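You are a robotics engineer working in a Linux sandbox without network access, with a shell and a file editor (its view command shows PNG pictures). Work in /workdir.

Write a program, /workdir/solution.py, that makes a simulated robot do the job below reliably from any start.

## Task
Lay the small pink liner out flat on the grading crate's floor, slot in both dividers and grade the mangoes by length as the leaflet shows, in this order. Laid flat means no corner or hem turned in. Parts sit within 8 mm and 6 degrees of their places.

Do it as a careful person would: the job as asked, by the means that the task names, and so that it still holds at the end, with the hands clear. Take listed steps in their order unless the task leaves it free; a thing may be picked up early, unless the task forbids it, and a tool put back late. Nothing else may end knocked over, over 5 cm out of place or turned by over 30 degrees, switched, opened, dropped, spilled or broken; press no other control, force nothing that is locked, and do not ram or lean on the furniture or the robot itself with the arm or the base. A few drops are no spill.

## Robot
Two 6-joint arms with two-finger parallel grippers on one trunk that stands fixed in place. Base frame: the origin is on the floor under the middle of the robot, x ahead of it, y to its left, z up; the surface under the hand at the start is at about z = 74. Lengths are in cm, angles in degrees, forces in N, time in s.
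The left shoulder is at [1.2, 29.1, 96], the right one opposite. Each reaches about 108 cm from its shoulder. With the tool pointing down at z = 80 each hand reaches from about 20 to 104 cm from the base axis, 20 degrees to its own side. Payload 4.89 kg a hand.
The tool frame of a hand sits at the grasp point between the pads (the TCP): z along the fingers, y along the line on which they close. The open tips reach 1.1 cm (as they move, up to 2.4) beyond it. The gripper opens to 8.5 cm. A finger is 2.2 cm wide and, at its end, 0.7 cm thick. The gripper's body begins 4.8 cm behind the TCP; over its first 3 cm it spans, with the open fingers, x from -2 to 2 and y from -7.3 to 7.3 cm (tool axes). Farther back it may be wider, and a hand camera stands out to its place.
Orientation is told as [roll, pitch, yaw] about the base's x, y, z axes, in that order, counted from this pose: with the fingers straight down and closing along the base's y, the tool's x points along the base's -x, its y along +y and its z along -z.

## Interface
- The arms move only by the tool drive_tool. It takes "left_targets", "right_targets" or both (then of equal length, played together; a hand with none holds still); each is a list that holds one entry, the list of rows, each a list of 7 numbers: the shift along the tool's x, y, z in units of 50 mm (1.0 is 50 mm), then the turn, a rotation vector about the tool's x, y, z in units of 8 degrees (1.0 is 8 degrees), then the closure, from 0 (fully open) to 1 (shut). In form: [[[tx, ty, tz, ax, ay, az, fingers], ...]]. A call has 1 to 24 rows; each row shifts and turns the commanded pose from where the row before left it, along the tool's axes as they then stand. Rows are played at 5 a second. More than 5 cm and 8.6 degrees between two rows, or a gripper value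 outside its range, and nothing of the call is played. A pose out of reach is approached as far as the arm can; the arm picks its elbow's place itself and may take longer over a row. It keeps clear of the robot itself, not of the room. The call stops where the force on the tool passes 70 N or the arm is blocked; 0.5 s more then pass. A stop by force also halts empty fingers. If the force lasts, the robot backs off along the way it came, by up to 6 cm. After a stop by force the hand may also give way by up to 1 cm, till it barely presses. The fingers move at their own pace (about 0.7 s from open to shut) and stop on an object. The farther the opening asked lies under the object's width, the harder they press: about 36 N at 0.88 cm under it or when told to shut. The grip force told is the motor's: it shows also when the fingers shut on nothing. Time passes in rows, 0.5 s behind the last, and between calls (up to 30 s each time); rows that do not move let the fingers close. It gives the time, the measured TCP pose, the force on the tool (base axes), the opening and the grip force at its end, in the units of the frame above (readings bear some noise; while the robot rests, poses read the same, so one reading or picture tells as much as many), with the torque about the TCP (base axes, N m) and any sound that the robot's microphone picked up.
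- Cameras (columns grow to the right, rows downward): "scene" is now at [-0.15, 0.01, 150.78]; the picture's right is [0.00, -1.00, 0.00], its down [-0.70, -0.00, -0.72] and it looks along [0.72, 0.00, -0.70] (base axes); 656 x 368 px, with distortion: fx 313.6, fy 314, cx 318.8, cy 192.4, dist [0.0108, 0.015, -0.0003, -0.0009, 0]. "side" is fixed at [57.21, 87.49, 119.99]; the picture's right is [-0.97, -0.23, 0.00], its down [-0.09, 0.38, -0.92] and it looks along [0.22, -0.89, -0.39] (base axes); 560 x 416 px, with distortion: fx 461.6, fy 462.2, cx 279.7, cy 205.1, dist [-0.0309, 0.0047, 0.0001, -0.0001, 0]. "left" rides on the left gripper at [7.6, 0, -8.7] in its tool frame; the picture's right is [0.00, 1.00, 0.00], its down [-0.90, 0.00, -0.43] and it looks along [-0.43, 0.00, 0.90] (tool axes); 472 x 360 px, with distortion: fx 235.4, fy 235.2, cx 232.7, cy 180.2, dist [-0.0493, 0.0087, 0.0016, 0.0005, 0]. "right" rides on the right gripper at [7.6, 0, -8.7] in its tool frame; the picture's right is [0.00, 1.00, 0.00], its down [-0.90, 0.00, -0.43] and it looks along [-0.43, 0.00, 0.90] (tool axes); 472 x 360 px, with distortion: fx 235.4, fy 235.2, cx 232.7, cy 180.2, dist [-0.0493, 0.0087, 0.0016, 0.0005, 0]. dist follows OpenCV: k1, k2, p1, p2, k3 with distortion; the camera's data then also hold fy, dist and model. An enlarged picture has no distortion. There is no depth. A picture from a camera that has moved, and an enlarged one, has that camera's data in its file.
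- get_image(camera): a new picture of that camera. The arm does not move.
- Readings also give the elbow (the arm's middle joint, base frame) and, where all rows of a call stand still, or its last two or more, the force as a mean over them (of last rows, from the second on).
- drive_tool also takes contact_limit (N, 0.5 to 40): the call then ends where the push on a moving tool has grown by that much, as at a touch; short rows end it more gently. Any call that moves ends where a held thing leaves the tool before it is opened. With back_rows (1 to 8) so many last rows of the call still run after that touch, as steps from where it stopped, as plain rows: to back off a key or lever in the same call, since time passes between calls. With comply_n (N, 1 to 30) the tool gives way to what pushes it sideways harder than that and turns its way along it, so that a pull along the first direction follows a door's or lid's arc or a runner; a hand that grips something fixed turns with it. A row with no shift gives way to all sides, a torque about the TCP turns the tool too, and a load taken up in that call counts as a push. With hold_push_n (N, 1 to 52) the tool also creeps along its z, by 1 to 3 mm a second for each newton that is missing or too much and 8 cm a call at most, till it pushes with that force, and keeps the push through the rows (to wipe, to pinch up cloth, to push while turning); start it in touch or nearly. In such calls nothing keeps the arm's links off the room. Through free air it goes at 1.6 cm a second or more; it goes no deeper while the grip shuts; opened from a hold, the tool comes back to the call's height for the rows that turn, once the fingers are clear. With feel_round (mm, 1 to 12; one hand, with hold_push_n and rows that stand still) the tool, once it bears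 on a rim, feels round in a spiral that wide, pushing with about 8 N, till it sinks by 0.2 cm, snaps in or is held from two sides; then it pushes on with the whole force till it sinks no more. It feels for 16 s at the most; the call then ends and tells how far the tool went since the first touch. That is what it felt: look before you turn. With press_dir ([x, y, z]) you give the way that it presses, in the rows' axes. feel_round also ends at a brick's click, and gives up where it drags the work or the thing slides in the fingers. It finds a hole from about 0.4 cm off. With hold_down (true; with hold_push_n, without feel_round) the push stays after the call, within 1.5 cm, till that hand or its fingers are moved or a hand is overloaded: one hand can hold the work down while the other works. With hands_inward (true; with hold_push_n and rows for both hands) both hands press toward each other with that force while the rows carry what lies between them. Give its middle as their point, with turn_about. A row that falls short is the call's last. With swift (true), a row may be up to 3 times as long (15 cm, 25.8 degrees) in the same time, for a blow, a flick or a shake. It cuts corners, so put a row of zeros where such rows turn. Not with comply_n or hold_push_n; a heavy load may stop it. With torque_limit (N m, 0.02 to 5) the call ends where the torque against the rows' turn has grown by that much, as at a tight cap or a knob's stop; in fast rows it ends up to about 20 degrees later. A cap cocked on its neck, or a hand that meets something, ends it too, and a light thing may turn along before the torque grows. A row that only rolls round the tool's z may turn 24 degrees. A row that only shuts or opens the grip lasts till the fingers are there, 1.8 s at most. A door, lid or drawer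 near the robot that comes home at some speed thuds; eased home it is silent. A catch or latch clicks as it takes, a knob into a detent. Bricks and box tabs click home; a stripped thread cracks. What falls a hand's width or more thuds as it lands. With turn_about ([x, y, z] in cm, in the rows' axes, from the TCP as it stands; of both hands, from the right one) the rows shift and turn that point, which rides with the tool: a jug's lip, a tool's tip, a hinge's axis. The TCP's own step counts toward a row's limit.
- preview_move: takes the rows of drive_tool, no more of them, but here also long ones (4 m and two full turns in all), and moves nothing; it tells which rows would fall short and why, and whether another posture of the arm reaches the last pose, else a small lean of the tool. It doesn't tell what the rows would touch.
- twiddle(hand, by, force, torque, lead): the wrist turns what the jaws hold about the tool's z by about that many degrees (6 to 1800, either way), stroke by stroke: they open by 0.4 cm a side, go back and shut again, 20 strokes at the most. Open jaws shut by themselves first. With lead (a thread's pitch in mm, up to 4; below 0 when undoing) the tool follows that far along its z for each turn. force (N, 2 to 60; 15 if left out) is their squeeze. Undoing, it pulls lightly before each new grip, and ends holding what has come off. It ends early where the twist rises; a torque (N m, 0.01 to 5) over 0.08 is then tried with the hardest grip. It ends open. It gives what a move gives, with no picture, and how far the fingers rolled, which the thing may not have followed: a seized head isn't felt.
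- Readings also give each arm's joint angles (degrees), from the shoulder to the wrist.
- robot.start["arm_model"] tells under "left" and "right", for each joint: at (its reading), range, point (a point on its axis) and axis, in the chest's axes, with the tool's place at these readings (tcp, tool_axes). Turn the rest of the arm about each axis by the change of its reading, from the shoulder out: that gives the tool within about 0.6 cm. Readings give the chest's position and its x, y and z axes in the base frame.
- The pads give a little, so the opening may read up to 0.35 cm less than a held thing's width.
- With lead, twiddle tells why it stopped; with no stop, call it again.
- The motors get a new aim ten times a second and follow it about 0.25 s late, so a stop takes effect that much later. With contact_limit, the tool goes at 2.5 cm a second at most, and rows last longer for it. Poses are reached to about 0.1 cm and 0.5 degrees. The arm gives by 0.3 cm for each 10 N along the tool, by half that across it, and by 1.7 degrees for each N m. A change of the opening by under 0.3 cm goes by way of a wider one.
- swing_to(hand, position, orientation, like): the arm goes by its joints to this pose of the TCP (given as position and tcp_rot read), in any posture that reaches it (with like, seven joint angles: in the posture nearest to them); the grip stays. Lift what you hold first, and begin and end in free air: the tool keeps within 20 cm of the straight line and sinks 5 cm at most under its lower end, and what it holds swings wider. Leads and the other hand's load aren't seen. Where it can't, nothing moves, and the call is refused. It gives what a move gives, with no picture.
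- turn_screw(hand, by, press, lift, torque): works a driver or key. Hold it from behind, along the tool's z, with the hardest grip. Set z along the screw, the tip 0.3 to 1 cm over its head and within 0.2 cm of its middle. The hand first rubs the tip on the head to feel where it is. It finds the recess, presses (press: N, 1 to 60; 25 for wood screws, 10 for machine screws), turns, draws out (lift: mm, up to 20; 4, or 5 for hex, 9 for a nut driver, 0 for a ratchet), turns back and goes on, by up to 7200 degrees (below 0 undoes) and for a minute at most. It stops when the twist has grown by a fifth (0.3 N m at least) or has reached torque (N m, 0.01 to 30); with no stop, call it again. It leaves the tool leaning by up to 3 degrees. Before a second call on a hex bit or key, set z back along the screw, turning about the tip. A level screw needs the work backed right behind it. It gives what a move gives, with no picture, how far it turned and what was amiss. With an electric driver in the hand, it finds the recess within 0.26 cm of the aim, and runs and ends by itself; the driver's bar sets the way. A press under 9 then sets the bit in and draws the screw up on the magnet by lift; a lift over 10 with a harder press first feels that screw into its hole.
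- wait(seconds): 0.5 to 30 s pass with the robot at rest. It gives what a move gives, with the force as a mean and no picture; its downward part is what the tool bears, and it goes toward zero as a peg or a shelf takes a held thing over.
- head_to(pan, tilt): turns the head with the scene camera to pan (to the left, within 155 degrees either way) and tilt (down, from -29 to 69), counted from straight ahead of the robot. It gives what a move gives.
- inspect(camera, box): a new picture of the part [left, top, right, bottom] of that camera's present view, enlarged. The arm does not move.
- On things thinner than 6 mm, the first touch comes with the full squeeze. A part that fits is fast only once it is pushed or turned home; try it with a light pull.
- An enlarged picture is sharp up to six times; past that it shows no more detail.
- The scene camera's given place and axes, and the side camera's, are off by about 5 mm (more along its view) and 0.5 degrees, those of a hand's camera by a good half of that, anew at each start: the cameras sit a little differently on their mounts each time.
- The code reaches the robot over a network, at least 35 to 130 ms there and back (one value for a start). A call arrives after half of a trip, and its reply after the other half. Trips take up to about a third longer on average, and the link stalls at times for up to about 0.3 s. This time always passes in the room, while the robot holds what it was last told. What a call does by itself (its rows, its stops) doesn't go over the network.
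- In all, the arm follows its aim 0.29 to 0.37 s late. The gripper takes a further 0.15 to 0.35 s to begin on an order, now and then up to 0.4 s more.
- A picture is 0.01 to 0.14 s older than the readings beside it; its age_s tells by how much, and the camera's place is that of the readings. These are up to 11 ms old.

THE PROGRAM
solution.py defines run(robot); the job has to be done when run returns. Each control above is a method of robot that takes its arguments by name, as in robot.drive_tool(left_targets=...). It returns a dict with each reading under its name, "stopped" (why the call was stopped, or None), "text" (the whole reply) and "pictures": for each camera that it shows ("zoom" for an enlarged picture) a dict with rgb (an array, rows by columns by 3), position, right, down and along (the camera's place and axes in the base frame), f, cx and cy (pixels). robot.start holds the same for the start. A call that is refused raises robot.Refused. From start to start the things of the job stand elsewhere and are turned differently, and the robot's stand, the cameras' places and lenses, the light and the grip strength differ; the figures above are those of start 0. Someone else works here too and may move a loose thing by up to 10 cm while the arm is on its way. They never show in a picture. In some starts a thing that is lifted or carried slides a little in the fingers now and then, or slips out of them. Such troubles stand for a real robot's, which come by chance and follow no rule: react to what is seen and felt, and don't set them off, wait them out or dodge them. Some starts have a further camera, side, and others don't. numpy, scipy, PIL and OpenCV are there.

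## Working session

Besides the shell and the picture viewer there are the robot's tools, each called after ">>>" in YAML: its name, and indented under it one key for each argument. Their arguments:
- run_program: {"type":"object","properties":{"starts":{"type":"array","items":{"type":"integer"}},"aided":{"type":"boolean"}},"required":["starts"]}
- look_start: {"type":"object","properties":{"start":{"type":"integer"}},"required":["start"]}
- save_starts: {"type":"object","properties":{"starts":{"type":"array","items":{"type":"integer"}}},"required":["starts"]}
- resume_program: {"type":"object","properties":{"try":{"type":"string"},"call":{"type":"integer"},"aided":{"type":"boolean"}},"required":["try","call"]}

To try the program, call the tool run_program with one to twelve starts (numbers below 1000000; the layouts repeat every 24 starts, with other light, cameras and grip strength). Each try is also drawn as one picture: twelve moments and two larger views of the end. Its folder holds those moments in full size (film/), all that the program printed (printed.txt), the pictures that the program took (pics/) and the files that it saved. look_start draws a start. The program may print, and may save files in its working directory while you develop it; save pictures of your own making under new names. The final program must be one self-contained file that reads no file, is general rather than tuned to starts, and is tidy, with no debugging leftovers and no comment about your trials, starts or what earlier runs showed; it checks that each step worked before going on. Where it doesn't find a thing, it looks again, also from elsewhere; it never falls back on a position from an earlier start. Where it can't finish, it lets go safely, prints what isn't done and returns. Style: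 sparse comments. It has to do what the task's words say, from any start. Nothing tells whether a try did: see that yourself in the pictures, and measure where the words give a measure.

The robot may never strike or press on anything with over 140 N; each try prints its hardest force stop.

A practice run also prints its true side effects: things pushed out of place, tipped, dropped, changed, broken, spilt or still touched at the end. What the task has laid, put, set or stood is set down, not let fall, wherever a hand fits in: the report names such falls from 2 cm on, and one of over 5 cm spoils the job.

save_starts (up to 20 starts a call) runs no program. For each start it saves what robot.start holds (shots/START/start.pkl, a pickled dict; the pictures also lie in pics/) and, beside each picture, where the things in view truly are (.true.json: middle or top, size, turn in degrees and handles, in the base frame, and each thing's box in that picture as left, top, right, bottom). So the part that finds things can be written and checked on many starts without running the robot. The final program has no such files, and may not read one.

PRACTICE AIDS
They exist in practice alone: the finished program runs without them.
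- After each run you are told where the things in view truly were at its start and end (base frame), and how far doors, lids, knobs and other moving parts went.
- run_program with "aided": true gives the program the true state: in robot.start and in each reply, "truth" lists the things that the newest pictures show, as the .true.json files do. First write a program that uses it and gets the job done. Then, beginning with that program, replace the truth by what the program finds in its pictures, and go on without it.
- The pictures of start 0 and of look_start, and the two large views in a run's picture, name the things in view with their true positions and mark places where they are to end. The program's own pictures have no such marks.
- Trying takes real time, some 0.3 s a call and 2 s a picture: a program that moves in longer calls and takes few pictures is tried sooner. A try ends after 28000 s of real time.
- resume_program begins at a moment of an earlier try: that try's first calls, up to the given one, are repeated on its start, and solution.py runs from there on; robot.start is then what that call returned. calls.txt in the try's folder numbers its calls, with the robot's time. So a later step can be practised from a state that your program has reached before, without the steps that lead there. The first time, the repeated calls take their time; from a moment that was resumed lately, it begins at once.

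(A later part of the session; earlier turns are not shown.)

>>> run_program:
  starts: [300,301,302,303,304,305,306,307,308,309,310,311]

```text
start 300: the program ran to its end; ended at 778 s after 300 calls; force stops 0; side effects: none; picture: runs/075_start300/film.png
truly, at the start (base frame, cm): small pink liner middle [80.0, 35.5, 74.1], its own corners [[63.9, 24.5, 74.0], [96.8, 25.7, 74.0], [96.1, 46.5, 74.0], [63.1, 45.4, 74.0]], 100% lying open; grading crate's floor top [79.0, -8.0, 74.8], turned -90.0 degrees; crate divider middle [88.7, 21.0, 79.1], turned -12.0 degrees; crate divider middle [88.0, 17.5, 79.1], turned -12.0 degrees; long netted mango middle [70.7, -33.4, 76.5], turned 6.0 degrees; long netted mango middle [93.3, -44.1, 76.5], turned 177.0 degrees; long netted mango middle [80.7, -53.8, 76.5], turned -19.0 degrees; medium netted mango middle [84.3, -35.1, 76.3], turned -178.0 degrees; medium netted mango middle [68.2, -44.1, 76.3], turned 2.0 degrees; medium netted mango middle [98.0, -53.1, 76.3], turned 12.0 degrees; short netted mango middle [97.0, -33.3, 76.1], turned 1.0 degrees; short netted mango middle [80.4, -43.9, 76.1], turned 174.0 degrees; short netted mango middle [68.1, -57.4, 76.1], turned -180.0 degrees; grading crate middle [79.0, -8.0, 79.5], turned -90.0 degrees
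truly, at the end (base frame, cm): small pink liner middle [79.3, -8.0, 74.9], its own corners [[69.6, 9.0, 74.8], [68.1, -24.0, 74.8], [89.1, -24.9, 74.8], [90.4, 8.1, 75.1]], 100% lying open; grading crate's floor top [79.0, -8.0, 74.8], turned -90.0 degrees; crate divider middle [79.1, -4.1, 79.5], turned 0.0 degrees; crate divider middle [79.0, -15.9, 79.5], turned 0.0 degrees; long netted mango middle [79.0, 2.9, 77.3], turned -89.0 degrees; long netted mango middle [71.5, 3.0, 77.3], turned -90.0 degrees; long netted mango middle [86.8, 2.8, 77.3], turned -90.0 degrees; medium netted mango middle [71.6, -9.9, 77.1], turned -90.0 degrees; medium netted mango middle [86.6, -10.0, 77.1], turned -90.0 degrees; medium netted mango middle [79.0, -10.1, 77.1], turned -89.0 degrees; short netted mango middle [79.1, -21.1, 76.9], turned -90.0 degrees; short netted mango middle [86.5, -20.5, 76.9], turned -89.0 degrees; short netted mango middle [71.4, -20.8, 76.9], turned -88.0 degrees

start 301: the program ran to its end; ended at 764 s after 315 calls; force stops 0; side effects: none; picture: runs/075_start301/film.png
truly, at the start (base frame, cm): small pink liner middle [80.0, 30.5, 74.1], its own corners [[63.9, 19.5, 74.0], [96.9, 20.7, 74.0], [96.1, 41.5, 74.0], [63.1, 40.4, 74.0]], 100% lying open; grading crate's floor top [80.1, -18.0, 74.8], turned -5.0 degrees; crate divider middle [86.7, 12.2, 79.1], turned -11.0 degrees; crate divider middle [86.0, 8.7, 79.1], turned -11.0 degrees; long netted mango middle [69.2, -39.8, 76.5], turned 3.0 degrees; long netted mango middle [95.0, -48.9, 76.5], turned -177.0 degrees; long netted mango middle [80.0, -58.9, 76.5], turned 3.0 degrees; medium netted mango middle [83.6, -39.7, 76.3], turned 180.0 degrees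; medium netted mango middle [67.0, -47.7, 76.3], turned 3.0 degrees; medium netted mango middle [94.5, -59.4, 76.3], turned 25.0 degrees; short netted mango middle [102.2, -40.1, 76.1], turned -7.0 degrees; short netted mango middle [82.2, -48.0, 76.1], turned -164.0 degrees; short netted mango middle [66.4, -57.1, 76.1], turned 170.0 degrees; grading crate middle [80.1, -18.0, 79.5], turned -5.0 degrees
truly, at the end (base frame, cm): small pink liner middle [80.0, -18.0, 74.9], its own corners [[62.5, -26.8, 74.8], [95.4, -30.1, 74.8], [97.4, -9.2, 74.8], [64.5, -6.1, 75.3]], 100% lying open; grading crate's floor top [80.1, -18.0, 74.8], turned -5.0 degrees; crate divider middle [76.2, -17.5, 79.5], turned -95.0 degrees; crate divider middle [87.9, -18.7, 79.5], turned -95.0 degrees; long netted mango middle [69.3, -16.7, 77.3], turned -4.0 degrees; long netted mango middle [70.0, -9.6, 77.3], turned -6.0 degrees; long netted mango middle [68.5, -24.3, 77.3], turned -5.0 degrees; medium netted mango middle [82.1, -17.8, 77.1], turned -5.0 degrees; medium netted mango middle [81.2, -25.6, 77.1], turned -4.0 degrees; medium netted mango middle [82.7, -10.8, 77.1], turned -6.0 degrees; short netted mango middle [93.0, -19.1, 76.9], turned -5.0 degrees; short netted mango middle [93.8, -11.5, 76.9], turned -4.0 degrees; short netted mango middle [92.5, -26.6, 76.9], turned -4.0 degrees

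start 302: the program ran to its end; ended at 1004 s after 390 calls; force stops 0; side effects: none; picture: runs/075_start302/film.png
truly, at the start (base frame, cm): small pink liner middle [85.0, 40.5, 74.1], its own corners [[68.9, 29.5, 74.0], [101.9, 30.6, 74.0], [101.1, 51.5, 74.0], [68.2, 50.4, 74.0]], 100% lying open; grading crate's floor top [84.0, -3.0, 74.8], turned -90.0 degrees; crate divider middle [90.7, 24.5, 79.1], turned -2.0 degrees; crate divider middle [90.5, 20.9, 79.1], turned -2.0 degrees; long netted mango middle [72.8, -28.9, 76.5], turned 4.0 degrees; long netted mango middle [98.9, -39.1, 76.5], turned 179.0 degrees; long netted mango middle [85.5, -48.1, 76.5], turned 1.0 degrees; medium netted mango middle [87.0, -28.5, 76.3], turned -173.0 degrees; medium netted mango middle [72.3, -36.7, 76.3], turned 0.0 degrees; medium netted mango middle [105.5, -49.0, 76.3], turned 26.0 degrees; short netted mango middle [106.8, -28.4, 76.1], turned -2.0 degrees; short netted mango middle [86.2, -38.8, 76.1], turned -180.0 degrees; short netted mango middle [72.6, -45.3, 76.1], turned 165.0 degrees
truly, at the end (base frame, cm): small pink liner middle [84.4, -2.9, 74.9], its own corners [[74.0, 13.6, 74.8], [73.8, -19.4, 74.8], [94.8, -19.5, 74.8], [94.8, 13.5, 75.1]], 100% lying open; grading crate's floor top [84.0, -3.1, 74.8], turned -90.0 degrees; crate divider middle [84.2, 0.9, 79.5], turned 0.0 degrees; crate divider middle [84.1, -10.9, 79.5], turned 0.0 degrees; long netted mango middle [84.1, 7.6, 77.3], turned -91.0 degrees; long netted mango middle [76.8, 7.7, 77.4], turned -90.0 degrees; long netted mango middle [91.8, 8.1, 77.3], turned -88.0 degrees; medium netted mango middle [84.1, -5.2, 77.1], turned -90.0 degrees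; medium netted mango middle [76.7, -5.2, 77.1], turned -90.0 degrees; medium netted mango middle [91.7, -4.8, 77.1], turned -93.0 degrees; short netted mango middle [84.1, -16.1, 76.9], turned -92.0 degrees; short netted mango middle [91.7, -15.9, 76.9], turned -91.0 degrees; short netted mango middle [76.6, -15.8, 76.9], turned -91.0 degrees

start 303: the program ran to its end; ended at 736 s after 301 calls; force stops 0; side effects: none; picture: runs/075_start303/film.png
truly, at the start (base frame, cm): small pink liner middle [80.0, 40.5, 74.1], its own corners [[63.9, 29.5, 74.0], [96.9, 30.6, 74.0], [96.1, 51.5, 74.0], [63.2, 50.4, 74.0]], 100% lying open; grading crate's floor top [79.0, -3.0, 74.8], turned -90.0 degrees; crate divider middle [87.9, 25.7, 79.1], turned -8.0 degrees; crate divider middle [87.4, 22.2, 79.1], turned -8.0 degrees; long netted mango middle [67.8, -28.4, 76.5], turned 4.0 degrees; long netted mango middle [93.8, -39.2, 76.5], turned 178.0 degrees; long netted mango middle [80.9, -52.2, 76.5], turned -4.0 degrees; medium netted mango middle [81.8, -29.2, 76.3], turned 164.0 degrees; medium netted mango middle [68.6, -37.1, 76.3], turned -9.0 degrees; medium netted mango middle [95.7, -49.1, 76.3], turned -18.0 degrees; short netted mango middle [98.2, -28.4, 76.1], turned 2.0 degrees; short netted mango middle [81.6, -39.6, 76.1], turned -180.0 degrees; short netted mango middle [66.9, -47.0, 76.1], turned 168.0 degrees; grading crate middle [79.0, -3.0, 79.5], turned -90.0 degrees; divider holder middle [87.6, 24.0, 75.1], turned -8.0 degrees
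truly, at the end (base frame, cm): small pink liner middle [79.3, -3.2, 74.9], its own corners [[68.9, 13.3, 74.8], [68.8, -19.7, 74.8], [89.8, -19.7, 74.8], [89.8, 13.3, 75.1]], 100% lying open; grading crate's floor top [79.0, -3.0, 74.8], turned -90.0 degrees; crate divider middle [79.0, 0.8, 79.5], turned 0.0 degrees; crate divider middle [79.1, -10.8, 79.5], turned 0.0 degrees; long netted mango middle [79.2, 8.0, 77.3], turned -89.0 degrees; long netted mango middle [86.7, 7.8, 77.3], turned -89.0 degrees; long netted mango middle [71.9, 7.9, 77.3], turned -91.0 degrees; medium netted mango middle [71.6, -5.0, 77.1], turned -90.0 degrees; medium netted mango middle [79.2, -5.0, 77.1], turned -89.0 degrees; medium netted mango middle [86.7, -5.0, 77.1], turned -91.0 degrees; short netted mango middle [79.0, -16.0, 76.9], turned -90.0 degrees; short netted mango middle [71.6, -15.9, 76.9], turned -90.0 degrees; short netted mango middle [86.8, -15.8, 76.9], turned -89.0 degrees

start 304: the program ran to its end; ended at 938 s after 359 calls; force stops 0; side effects: none; picture: runs/075_start304/film.png
truly, at the start (base frame, cm): small pink liner middle [80.0, 40.5, 74.1], its own corners [[63.9, 29.5, 74.0], [96.9, 30.6, 74.0], [96.1, 51.5, 74.0], [63.2, 50.4, 74.0]], 100% lying open; grading crate's floor top [80.1, -4.1, 74.8], turned -179.0 degrees; crate divider middle [76.3, 18.8, 79.1], turned 9.0 degrees; crate divider middle [76.8, 15.3, 79.1], turned 9.0 degrees; long netted mango middle [69.2, -27.8, 76.5], turned 24.0 degrees; long netted mango middle [96.2, -39.6, 76.5], turned 176.0 degrees; long netted mango middle [80.3, -47.8, 76.5], turned -3.0 degrees; medium netted mango middle [83.6, -28.6, 76.3], turned 173.0 degrees;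 medium netted mango middle [67.9, -38.3, 76.3], turned -3.0 degrees; medium netted mango middle [98.0, -51.4, 76.3], turned 8.0 degrees; short netted mango middle [102.2, -28.0, 76.1], turned -33.0 degrees; short netted mango middle [80.1, -38.0, 76.1], turned 178.0 degrees; short netted mango middle [65.1, -49.0, 76.1], turned 175.0 degrees; divider holder middle [76.6, 17.1, 75.1], turned 9.0 degrees; grading crate middle [80.1, -4.1, 79.5], turned -179.0 degrees
truly, at the end (base frame, cm): small pink liner middle [80.3, -3.7, 74.9], its own corners [[64.4, -15.1, 74.8], [97.4, -13.1, 74.8], [96.3, 7.5, 74.8], [63.3, 5.8, 74.8]], 100% lying open; grading crate's floor top [80.2, -4.1, 74.8], turned -179.0 degrees; crate divider middle [72.3, -4.3, 79.5], turned -89.0 degrees; crate divider middle [84.1, -3.8, 79.5], turned -89.0 degrees; long netted mango middle [91.3, -11.6, 77.3], turned 180.0 degrees; long netted mango middle [90.8, 3.6, 77.3], turned -178.0 degrees; long netted mango middle [91.4, -4.2, 77.3], turned -180.0 degrees; medium netted mango middle [78.0, 3.3, 77.1], turned -179.0 degrees; medium netted mango middle [78.3, -12.0, 77.1], turned -178.0 degrees; medium netted mango middle [78.2, -4.2, 77.1], turned -179.0 degrees; short netted mango middle [67.4, -4.2, 76.9], turned -178.0 degrees; short netted mango middle [67.5, -11.9, 76.9], turned -178.0 degrees; short netted mango middle [67.2, 3.4, 76.9], turned -179.0 degrees

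start 305: the program ran to its end; ended at 967 s after 384 calls; force stops 0; side effects: none; picture: runs/075_start305/film.png
truly, at the start (base frame, cm): small pink liner middle [85.0, 40.5, 74.1], its own corners [[68.9, 29.5, 74.0], [101.8, 30.7, 74.0], [101.1, 51.5, 74.0], [68.1, 50.4, 74.0]], 100% lying open; grading crate's floor top [84.0, -3.0, 74.8], turned -90.0 degrees; crate divider middle [90.5, 24.3, 79.1], turned 1.0 degrees; crate divider middle [90.5, 20.7, 79.1], turned 1.0 degrees; long netted mango middle [75.7, -28.5, 76.5], turned 3.0 degrees; long netted mango middle [98.2, -38.5, 76.5], turned -178.0 degrees; long netted mango middle [86.0, -47.3, 76.5], turned -7.0 degrees; medium netted mango middle [89.6, -28.1, 76.3], turned -173.0 degrees; medium netted mango middle [72.2, -39.8, 76.3], turned -1.0 degrees; medium netted mango middle [107.5, -49.3, 76.3], turned 26.0 degrees; short netted mango middle [110.2, -28.2, 76.1], turned 17.0 degrees; short netted mango middle [84.8, -37.4, 76.1], turned -171.0 degrees; short netted mango middle [71.4, -48.5, 76.1], turned 171.0 degrees; grading crate middle [84.0, -3.0, 79.5], turned -90.0 degrees
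truly, at the end (base frame, cm): small pink liner middle [84.1, -2.9, 74.8], its own corners [[73.6, 13.5, 74.8], [73.7, -19.5, 74.8], [94.7, -19.4, 74.8], [94.5, 13.6, 74.8]], 100% lying open; grading crate's floor top [84.0, -3.1, 74.8], turned -90.0 degrees; crate divider middle [84.0, 0.8, 79.5], turned 0.0 degrees; crate divider middle [83.9, -10.9, 79.5], turned 0.0 degrees; long netted mango middle [84.3, 8.1, 77.3], turned -90.0 degrees; long netted mango middle [76.8, 8.0, 77.3], turned -92.0 degrees; long netted mango middle [91.7, 7.7, 77.3], turned -91.0 degrees; medium netted mango middle [84.5, -4.9, 77.1], turned -89.0 degrees; medium netted mango middle [76.4, -4.9, 77.1], turned -92.0 degrees; medium netted mango middle [91.6, -5.3, 77.1], turned -91.0 degrees; short netted mango middle [83.9, -15.8, 76.9], turned -90.0 degrees; short netted mango middle [76.5, -15.7, 76.9], turned -93.0 degrees; short netted mango middle [91.7, -15.7, 76.9], turned -88.0 degrees

start 306: the program ran to its end; ended at 732 s after 298 calls; force stops 0; side effects: none; picture: runs/075_start306/film.png
truly, at the start (base frame, cm): small pink liner middle [80.0, 40.5, 74.1], its own corners [[63.9, 29.5, 74.0], [96.9, 30.6, 74.0], [96.1, 51.5, 74.0], [63.2, 50.4, 74.0]], 100% lying open; grading crate's floor top [79.0, -3.0, 74.8], turned -90.0 degrees; crate divider middle [90.0, 25.7, 79.1], turned 1.0 degrees; crate divider middle [90.0, 22.1, 79.1], turned 1.0 degrees; long netted mango middle [67.3, -29.0, 76.5], turned 5.0 degrees; long netted mango middle [97.6, -38.9, 76.5], turned 178.0 degrees; long netted mango middle [80.6, -52.1, 76.5], turned 2.0 degrees; medium netted mango middle [82.4, -29.9, 76.3], turned 172.0 degrees; medium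 netted mango middle [68.2, -38.1, 76.3], turned -10.0 degrees; medium netted mango middle [94.7, -52.6, 76.3], turned 37.0 degrees; short netted mango middle [102.2, -28.9, 76.1], turned 8.0 degrees; short netted mango middle [81.9, -41.5, 76.1], turned -153.0 degrees; short netted mango middle [66.6, -49.2, 76.1], turned -157.0 degrees; grading crate middle [79.0, -3.0, 79.5], turned -90.0 degrees; divider holder middle [90.0, 23.9, 75.1], turned 1.0 degrees
truly, at the end (base frame, cm): small pink liner middle [78.9, -3.1, 74.9], its own corners [[68.5, 13.4, 74.8], [68.4, -19.6, 74.8], [89.4, -19.6, 74.8], [89.4, 13.4, 74.9]], 100% lying open; grading crate's floor top [79.0, -3.0, 74.8], turned -90.0 degrees; crate divider middle [79.0, 0.9, 79.5], turned 0.0 degrees; crate divider middle [78.8, -11.0, 79.5], turned 0.0 degrees; long netted mango middle [79.3, 7.6, 77.3], turned -91.0 degrees; long netted mango middle [71.7, 7.8, 77.3], turned -91.0 degrees; long netted mango middle [86.7, 8.0, 77.3], turned -91.0 degrees; medium netted mango middle [71.5, -5.0, 77.1], turned -87.0 degrees; medium netted mango middle [86.5, -4.9, 77.1], turned -90.0 degrees; medium netted mango middle [79.2, -5.3, 77.1], turned -90.0 degrees; short netted mango middle [79.3, -16.0, 76.9], turned -92.0 degrees; short netted mango middle [86.6, -15.9, 76.9], turned -88.0 degrees; short netted mango middle [71.6, -16.0, 76.9], turned -88.0 degrees

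start 307: the program ran to its end; ended at 797 s after 337 calls; force stops 0; side effects: none; picture: runs/075_start307/film.png
truly, at the start (base frame, cm): small pink liner middle [80.0, 30.5, 74.1], its own corners [[63.9, 19.5, 74.0], [96.9, 20.7, 74.0], [96.1, 41.5, 74.0], [63.1, 40.4, 74.0]], 100% lying open; grading crate's floor top [79.0, -13.0, 74.8], turned -90.0 degrees; crate divider middle [74.4, 17.0, 79.1], turned -3.0 degrees; crate divider middle [74.3, 13.4, 79.1], turned -3.0 degrees; long netted mango middle [69.7, -40.2, 76.5], turned 2.0 degrees; long netted mango middle [94.5, -49.4, 76.5], turned 176.0 degrees; long netted mango middle [80.1, -59.7, 76.5], turned 2.0 degrees; medium netted mango middle [84.5, -38.9, 76.3], turned -174.0 degrees; medium netted mango middle [69.1, -48.3, 76.3], turned -6.0 degrees; medium netted mango middle [97.1, -58.9, 76.3], turned 22.0 degrees; short netted mango middle [102.4, -39.4, 76.1], turned -5.0 degrees; short netted mango middle [81.1, -50.6, 76.1], turned 173.0 degrees; short netted mango middle [67.4, -59.4, 76.1], turned 178.0 degrees
truly, at the end (base frame, cm): small pink liner middle [79.1, -12.9, 74.9], its own corners [[68.8, 3.7, 74.8], [68.4, -29.3, 74.8], [89.4, -29.4, 74.8], [89.6, 3.5, 75.4]], 100% lying open; grading crate's floor top [79.0, -12.9, 74.8], turned -90.0 degrees; crate divider middle [79.2, -9.0, 79.5], turned 0.0 degrees; crate divider middle [79.1, -20.8, 79.5], turned 0.0 degrees; long netted mango middle [79.2, -2.1, 77.3], turned -90.0 degrees; long netted mango middle [71.8, -2.4, 77.3], turned -90.0 degrees; long netted mango middle [86.7, -2.3, 77.3], turned -91.0 degrees; medium netted mango middle [79.4, -15.0, 77.1], turned -90.0 degrees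; medium netted mango middle [71.7, -14.7, 77.1], turned -90.0 degrees; medium netted mango middle [86.5, -14.8, 77.1], turned -87.0 degrees; short netted mango middle [79.1, -26.1, 76.9], turned -90.0 degrees; short netted mango middle [86.6, -25.7, 76.9], turned -89.0 degrees; short netted mango middle [72.0, -25.9, 76.9], turned -88.0 degrees

start 308: the program ran to its end; ended at 665 s after 271 calls; force stops 0; side effects: none; picture: runs/075_start308/film.png
truly, at the start (base frame, cm): small pink liner middle [80.0, 40.5, 74.1], its own corners [[63.9, 29.5, 74.0], [96.9, 30.6, 74.0], [96.1, 51.5, 74.0], [63.2, 50.4, 74.0]], 100% lying open; grading crate's floor top [79.0, -3.0, 74.8], turned -90.0 degrees; crate divider middle [79.9, 25.5, 79.1], turned 4.0 degrees; crate divider middle [80.1, 21.9, 79.1], turned 4.0 degrees; long netted mango middle [70.2, -30.6, 76.5], turned 2.0 degrees; long netted mango middle [94.2, -39.1, 76.5], turned -176.0 degrees; long netted mango middle [80.4, -49.3, 76.5], turned -5.0 degrees; medium netted mango middle [84.3, -30.2, 76.3], turned -178.0 degrees; medium netted mango middle [67.7, -39.0, 76.3], turned -5.0 degrees; medium netted mango middle [95.9, -47.5, 76.3], turned 6.0 degrees; short netted mango middle [98.0, -30.5, 76.1], turned -12.0 degrees; short netted mango middle [81.4, -38.7, 76.1], turned 178.0 degrees; short netted mango middle [66.8, -52.0, 76.1], turned -165.0 degrees; grading crate middle [79.0, -3.0, 79.5], turned -90.0 degrees; divider holder middle [80.0, 23.7, 75.1], turned 4.0 degrees
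truly, at the end (base frame, cm): small pink liner middle [79.1, -3.1, 74.8], its own corners [[68.9, 13.6, 74.8], [68.3, -19.4, 74.8], [89.3, -19.8, 74.8], [89.8, 13.2, 74.8]], 100% lying open; grading crate's floor top [79.0, -3.0, 74.8], turned -90.0 degrees; crate divider middle [79.1, 1.0, 79.5], turned 0.0 degrees; crate divider middle [78.8, -10.8, 79.5], turned 0.0 degrees; long netted mango middle [79.5, 7.9, 77.3], turned -90.0 degrees; long netted mango middle [86.4, 7.9, 77.3], turned -91.0 degrees; long netted mango middle [71.8, 7.5, 77.3], turned -88.0 degrees; medium netted mango middle [71.7, -4.9, 77.1], turned -88.0 degrees; medium netted mango middle [86.5, -5.2, 77.1], turned -91.0 degrees; medium netted mango middle [79.3, -5.2, 77.1], turned -89.0 degrees; short netted mango middle [79.1, -15.9, 76.9], turned -90.0 degrees; short netted mango middle [86.7, -16.0, 76.9], turned -89.0 degrees; short netted mango middle [71.7, -15.9, 76.9], turned -90.0 degrees

start 309: the program ran to its end; ended at 795 s after 315 calls; force stops 0; side effects: none; picture: runs/075_start309/film.png
truly, at the start (base frame, cm): small pink liner middle [80.0, 40.5, 74.1], its own corners [[63.9, 29.5, 74.0], [96.8, 30.7, 74.0], [96.1, 51.5, 74.0], [63.1, 50.4, 74.0]], 100% lying open; grading crate's floor top [79.0, -3.0, 74.8], turned -90.0 degrees; crate divider middle [89.5, 25.7, 79.1], turned 0.0 degrees; crate divider middle [89.5, 22.1, 79.1], turned 0.0 degrees; long netted mango middle [68.5, -28.5, 76.5], turned -2.0 degrees; long netted mango middle [95.7, -39.3, 76.5], turned 175.0 degrees; long netted mango middle [80.8, -49.6, 76.5], turned -1.0 degrees; medium netted mango middle [81.7, -27.9, 76.3], turned -180.0 degrees;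 medium netted mango middle [66.8, -38.6, 76.3], turned -15.0 degrees; medium netted mango middle [101.3, -49.4, 76.3], turned 29.0 degrees; short netted mango middle [95.7, -30.3, 76.1], turned 2.0 degrees; short netted mango middle [79.3, -40.0, 76.1], turned -173.0 degrees; short netted mango middle [67.0, -51.2, 76.1], turned 175.0 degrees; grading crate middle [79.0, -3.0, 79.5], turned -90.0 degrees
truly, at the end (base frame, cm): small pink liner middle [78.8, -2.9, 74.9], its own corners [[68.2, 13.6, 75.1], [68.4, -19.4, 74.8], [89.4, -19.3, 74.8], [89.1, 13.7, 75.0]], 100% lying open; grading crate's floor top [79.0, -3.0, 74.8], turned -90.0 degrees; crate divider middle [78.8, 1.0, 79.5], turned 0.0 degrees; crate divider middle [79.1, -10.9, 79.5], turned 0.0 degrees; long netted mango middle [79.1, 7.9, 77.3], turned -90.0 degrees; long netted mango middle [71.6, 7.8, 77.3], turned -88.0 degrees; long netted mango middle [86.8, 8.0, 77.3], turned -90.0 degrees; medium netted mango middle [79.2, -4.8, 77.1], turned -90.0 degrees; medium netted mango middle [71.6, -4.9, 77.1], turned -92.0 degrees; medium netted mango middle [86.5, -5.2, 77.1], turned -91.0 degrees; short netted mango middle [79.2, -16.0, 76.9], turned -91.0 degrees; short netted mango middle [71.6, -15.8, 76.9], turned -90.0 degrees; short netted mango middle [86.6, -15.7, 76.9], turned -88.0 degrees

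start 310: the program ran to its end; ended at 756 s after 297 calls; force stops 0; side effects: none; picture: runs/075_start310/film.png
truly, at the start (base frame, cm): small pink liner middle [80.0, 35.5, 74.1], its own corners [[63.9, 24.5, 74.0], [96.9, 25.6, 74.0], [96.1, 46.5, 74.0], [63.2, 45.4, 74.0]], 100% lying open; grading crate's floor top [79.0, -8.0, 74.8], turned -90.0 degrees; crate divider middle [79.4, 20.0, 79.1], turned -7.0 degrees; crate divider middle [78.9, 16.4, 79.1], turned -7.0 degrees; long netted mango middle [69.3, -33.9, 76.5], turned -4.0 degrees; long netted mango middle [93.8, -44.2, 76.5], turned 178.0 degrees; long netted mango middle [80.7, -53.7, 76.5], turned -5.0 degrees; medium netted mango middle [82.8, -33.5, 76.3], turned 177.0 degrees; medium netted mango middle [68.1, -43.4, 76.3], turned 1.0 degrees; medium netted mango middle [98.8, -53.8, 76.3], turned -23.0 degrees; short netted mango middle [98.2, -35.2, 76.1], turned 13.0 degrees; short netted mango middle [81.0, -44.2, 76.1], turned -177.0 degrees; short netted mango middle [67.9, -56.4, 76.1], turned -174.0 degrees; divider holder middle [79.2, 18.2, 75.1], turned -7.0 degrees; grading crate middle [79.0, -8.0, 79.5], turned -90.0 degrees
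truly, at the end (base frame, cm): small pink liner middle [79.1, -8.1, 74.9], its own corners [[68.6, 8.4, 74.8], [68.6, -24.6, 74.8], [89.6, -24.6, 74.8], [89.4, 8.4, 75.0]], 100% lying open; grading crate's floor top [79.0, -8.2, 74.8], turned -90.0 degrees; crate divider middle [78.8, -4.2, 79.5], turned 0.0 degrees; crate divider middle [78.9, -16.0, 79.5], turned 0.0 degrees; long netted mango middle [79.2, 2.7, 77.3], turned -90.0 degrees; long netted mango middle [86.5, 3.2, 77.3], turned -92.0 degrees; long netted mango middle [71.5, 2.9, 77.3], turned -90.0 degrees; medium netted mango middle [79.2, -10.0, 77.1], turned -90.0 degrees; medium netted mango middle [71.5, -10.0, 77.1], turned -90.0 degrees; medium netted mango middle [86.5, -10.1, 77.1], turned -92.0 degrees; short netted mango middle [79.0, -20.9, 76.9], turned -89.0 degrees; short netted mango middle [86.6, -20.9, 76.9], turned -89.0 degrees; short netted mango middle [71.6, -20.7, 76.9], turned -91.0 degrees

start 311: the program ran to its end; ended at 688 s after 281 calls; force stops 0; side effects: none; picture: runs/075_start311/film.png
truly, at the start (base frame, cm): small pink liner middle [80.0, 40.5, 74.1], its own corners [[63.9, 29.5, 74.0], [96.8, 30.7, 74.0], [96.1, 51.5, 74.0], [63.1, 50.4, 74.0]], 100% lying open; grading crate's floor top [79.0, -3.0, 74.8], turned -90.0 degrees; crate divider middle [81.6, 24.6, 79.1], turned -3.0 degrees; crate divider middle [81.4, 21.0, 79.1], turned -3.0 degrees; long netted mango middle [70.5, -29.1, 76.5], turned -5.0 degrees; long netted mango middle [94.4, -38.9, 76.5], turned -178.0 degrees; long netted mango middle [80.9, -50.4, 76.5], turned 4.0 degrees; medium netted mango middle [84.7, -28.2, 76.3], turned -172.0 degrees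; medium netted mango middle [68.9, -39.4, 76.3], turned 4.0 degrees; medium netted mango middle [99.1, -49.7, 76.3], turned -9.0 degrees; short netted mango middle [99.7, -24.9, 76.1], turned -10.0 degrees; short netted mango middle [81.9, -37.9, 76.1], turned -179.0 degrees; short netted mango middle [66.5, -48.8, 76.1], turned 165.0 degrees; grading crate middle [79.0, -3.0, 79.5], turned -90.0 degrees; divider holder middle [81.5, 22.8, 75.1], turned -3.0 degrees
truly, at the end (base frame, cm): small pink liner middle [78.9, -2.9, 74.9], its own corners [[68.6, 13.7, 74.8], [68.2, -19.3, 74.8], [89.2, -19.4, 74.8], [89.3, 13.6, 75.1]], 100% lying open; grading crate's floor top [79.0, -3.0, 74.8], turned -90.0 degrees; crate divider middle [78.8, 0.9, 79.5], turned 0.0 degrees; crate divider middle [79.0, -10.9, 79.5], turned 0.0 degrees; long netted mango middle [79.3, 7.9, 77.3], turned -90.0 degrees; long netted mango middle [71.5, 7.6, 77.3], turned -90.0 degrees; long netted mango middle [87.0, 7.9, 77.3], turned -90.0 degrees; medium netted mango middle [79.4, -4.9, 77.1], turned -90.0 degrees; medium netted mango middle [71.7, -5.0, 77.1], turned -91.0 degrees; medium netted mango middle [86.6, -5.1, 77.1], turned -89.0 degrees; short netted mango middle [79.0, -15.8, 76.9], turned -89.0 degrees; short netted mango middle [71.5, -16.0, 76.9], turned -90.0 degrees; short netted mango middle [86.8, -15.7, 76.9], turned -90.0 degrees
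```

View /workdir/runs/075_start307/film.png

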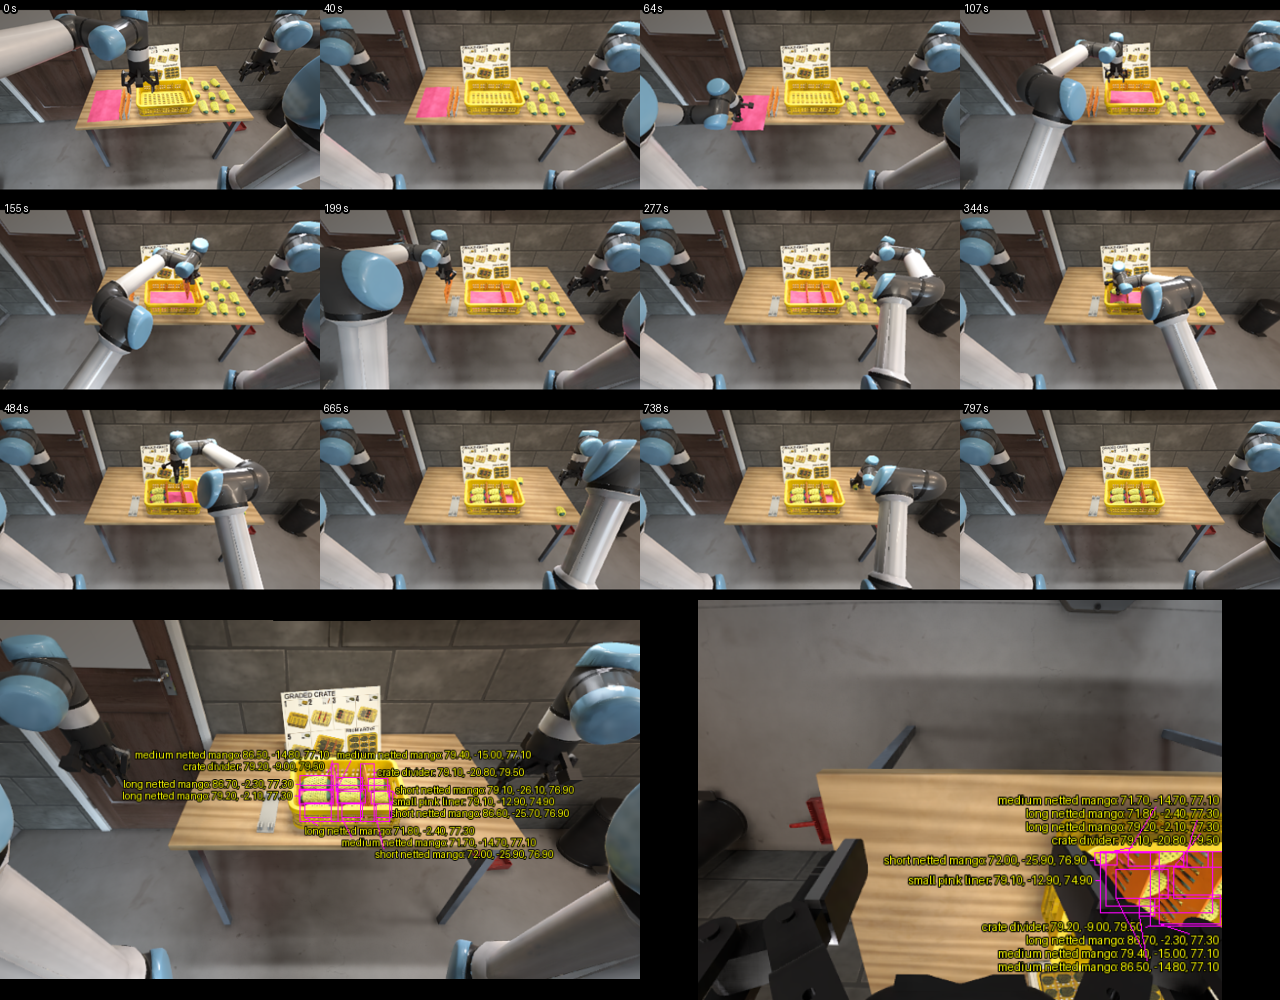

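```bash
cd /workdir; cp solution.py dev/sol_075_dbg.py; mkdir -p dev/v075; cp dev/q?.py dev/v075/; for d in runs/075_*; do echo "$d carries $(grep -c 'CARRY [lms]' $d/log.txt) failed $(grep -c 'CARRY FAILED' $d/log.txt) left $(grep -c 'left the tool' $d/log.txt) slides $(grep -c 'touch slide' $d/log.txt) div $(grep -c 'take_divider (' $d/log.txt) ins $(grep -c 'touch insert' $d/log.txt) scoop $(grep -c ' scoop ' $d/log.txt) F: $(grep grip_softly $d/log.txt | sed 's/.*, //; s/)//' | cut -d. -f1 | tr '\n' ' ') $(cat $d/printed.txt)"; done; grep -h "  ! " runs/075_*/log.txt | grep -v "changed by as much" | cut -c1-220 | head
```

```text
runs/075_start300 carries 12 failed 0 left 0 slides 2 div 2 ins 2 scoop 1 F: 13 9 11 14 14 12 13 13 10 8 10 13  
runs/075_start301 carries 10 failed 0 left 0 slides 2 div 3 ins 3 scoop 1 F: 14 13 11 12 11 14 13 9 7 12  
runs/075_start302 carries 18 failed 0 left 0 slides 1 div 2 ins 2 scoop 1 F: 12 12 13 15 12 13 12 6 12 13 12 12 15 12 9 6 12 12  
runs/075_start303 carries 12 failed 0 left 0 slides 2 div 2 ins 2 scoop 1 F: 13 12 13 14 13 13 4 15 12 11 6 16  
runs/075_start304 carries 15 failed 0 left 0 slides 2 div 2 ins 2 scoop 1 F: 11 13 12 12 5 13 12 13 12 12 9 10 6 11 12  
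runs/075_start305 carries 15 failed 0 left 0 slides 2 div 3 ins 3 scoop 1 F: 13 14 7 9 12 12 13 13 13 15 9 10 7 12 12  
runs/075_start306 carries 12 failed 0 left 0 slides 2 div 2 ins 2 scoop 1 F: 12 13 12 12 14 11 13 12 9 7 11 11  
runs/075_start307 carries 13 failed 0 left 0 slides 2 div 2 ins 2 scoop 1 F: 10 10 10 10 10 9 10 10 8 8 6 9 8  
runs/075_start308 carries 9 failed 0 left 0 slides 2 div 2 ins 2 scoop 1 F: 15 12 14 14 14 14 11 8 13  
runs/075_start309 carries 13 failed 0 left 0 slides 1 div 2 ins 2 scoop 1 F: 10 14 13 15 13 11 13 14 15 14 11 8 14  
runs/075_start310 carries 12 failed 0 left 1 slides 1 div 3 ins 2 scoop 1 F: 13 10 13 13 12 13 12 12 10 8 7 11  
runs/075_start311 carries 10 failed 0 left 0 slides 2 div 2 ins 2 scoop 1 F: 10 10 12 11 10 12 11 9 6 12  
  132   ! left call 56 take_divider 'stopped in row 8 (left hand): the held thing left the tool; the commanded pose is now the measured one'  [76.08, 16.6, 91.06] [0.8, 0.3, -1.8]
```

```bash
cd /workdir; cat dev/build.sh; wc -l dev/q?.py solution.py; diff -q dev/q1.py dev/v075/q1.py; diff -q dev/q2.py dev/v075/q2.py; diff -q dev/q3.py dev/v075/q3.py
```

```text
#!/bin/bash
cd /workdir
if [ "$1" = final ]; then cat dev/q1.py dev/q2.py dev/q3.py > solution.py; else cat dev/q1.py dev/q2.py dev/q3.py dev/dbg.py $2 > solution.py; fi
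python3 -m py_compile solution.py && wc -l solution.py
   523 dev/q1.py
   385 dev/q2.py
   362 dev/q3.py
  1366 solution.py
  2636 total
```

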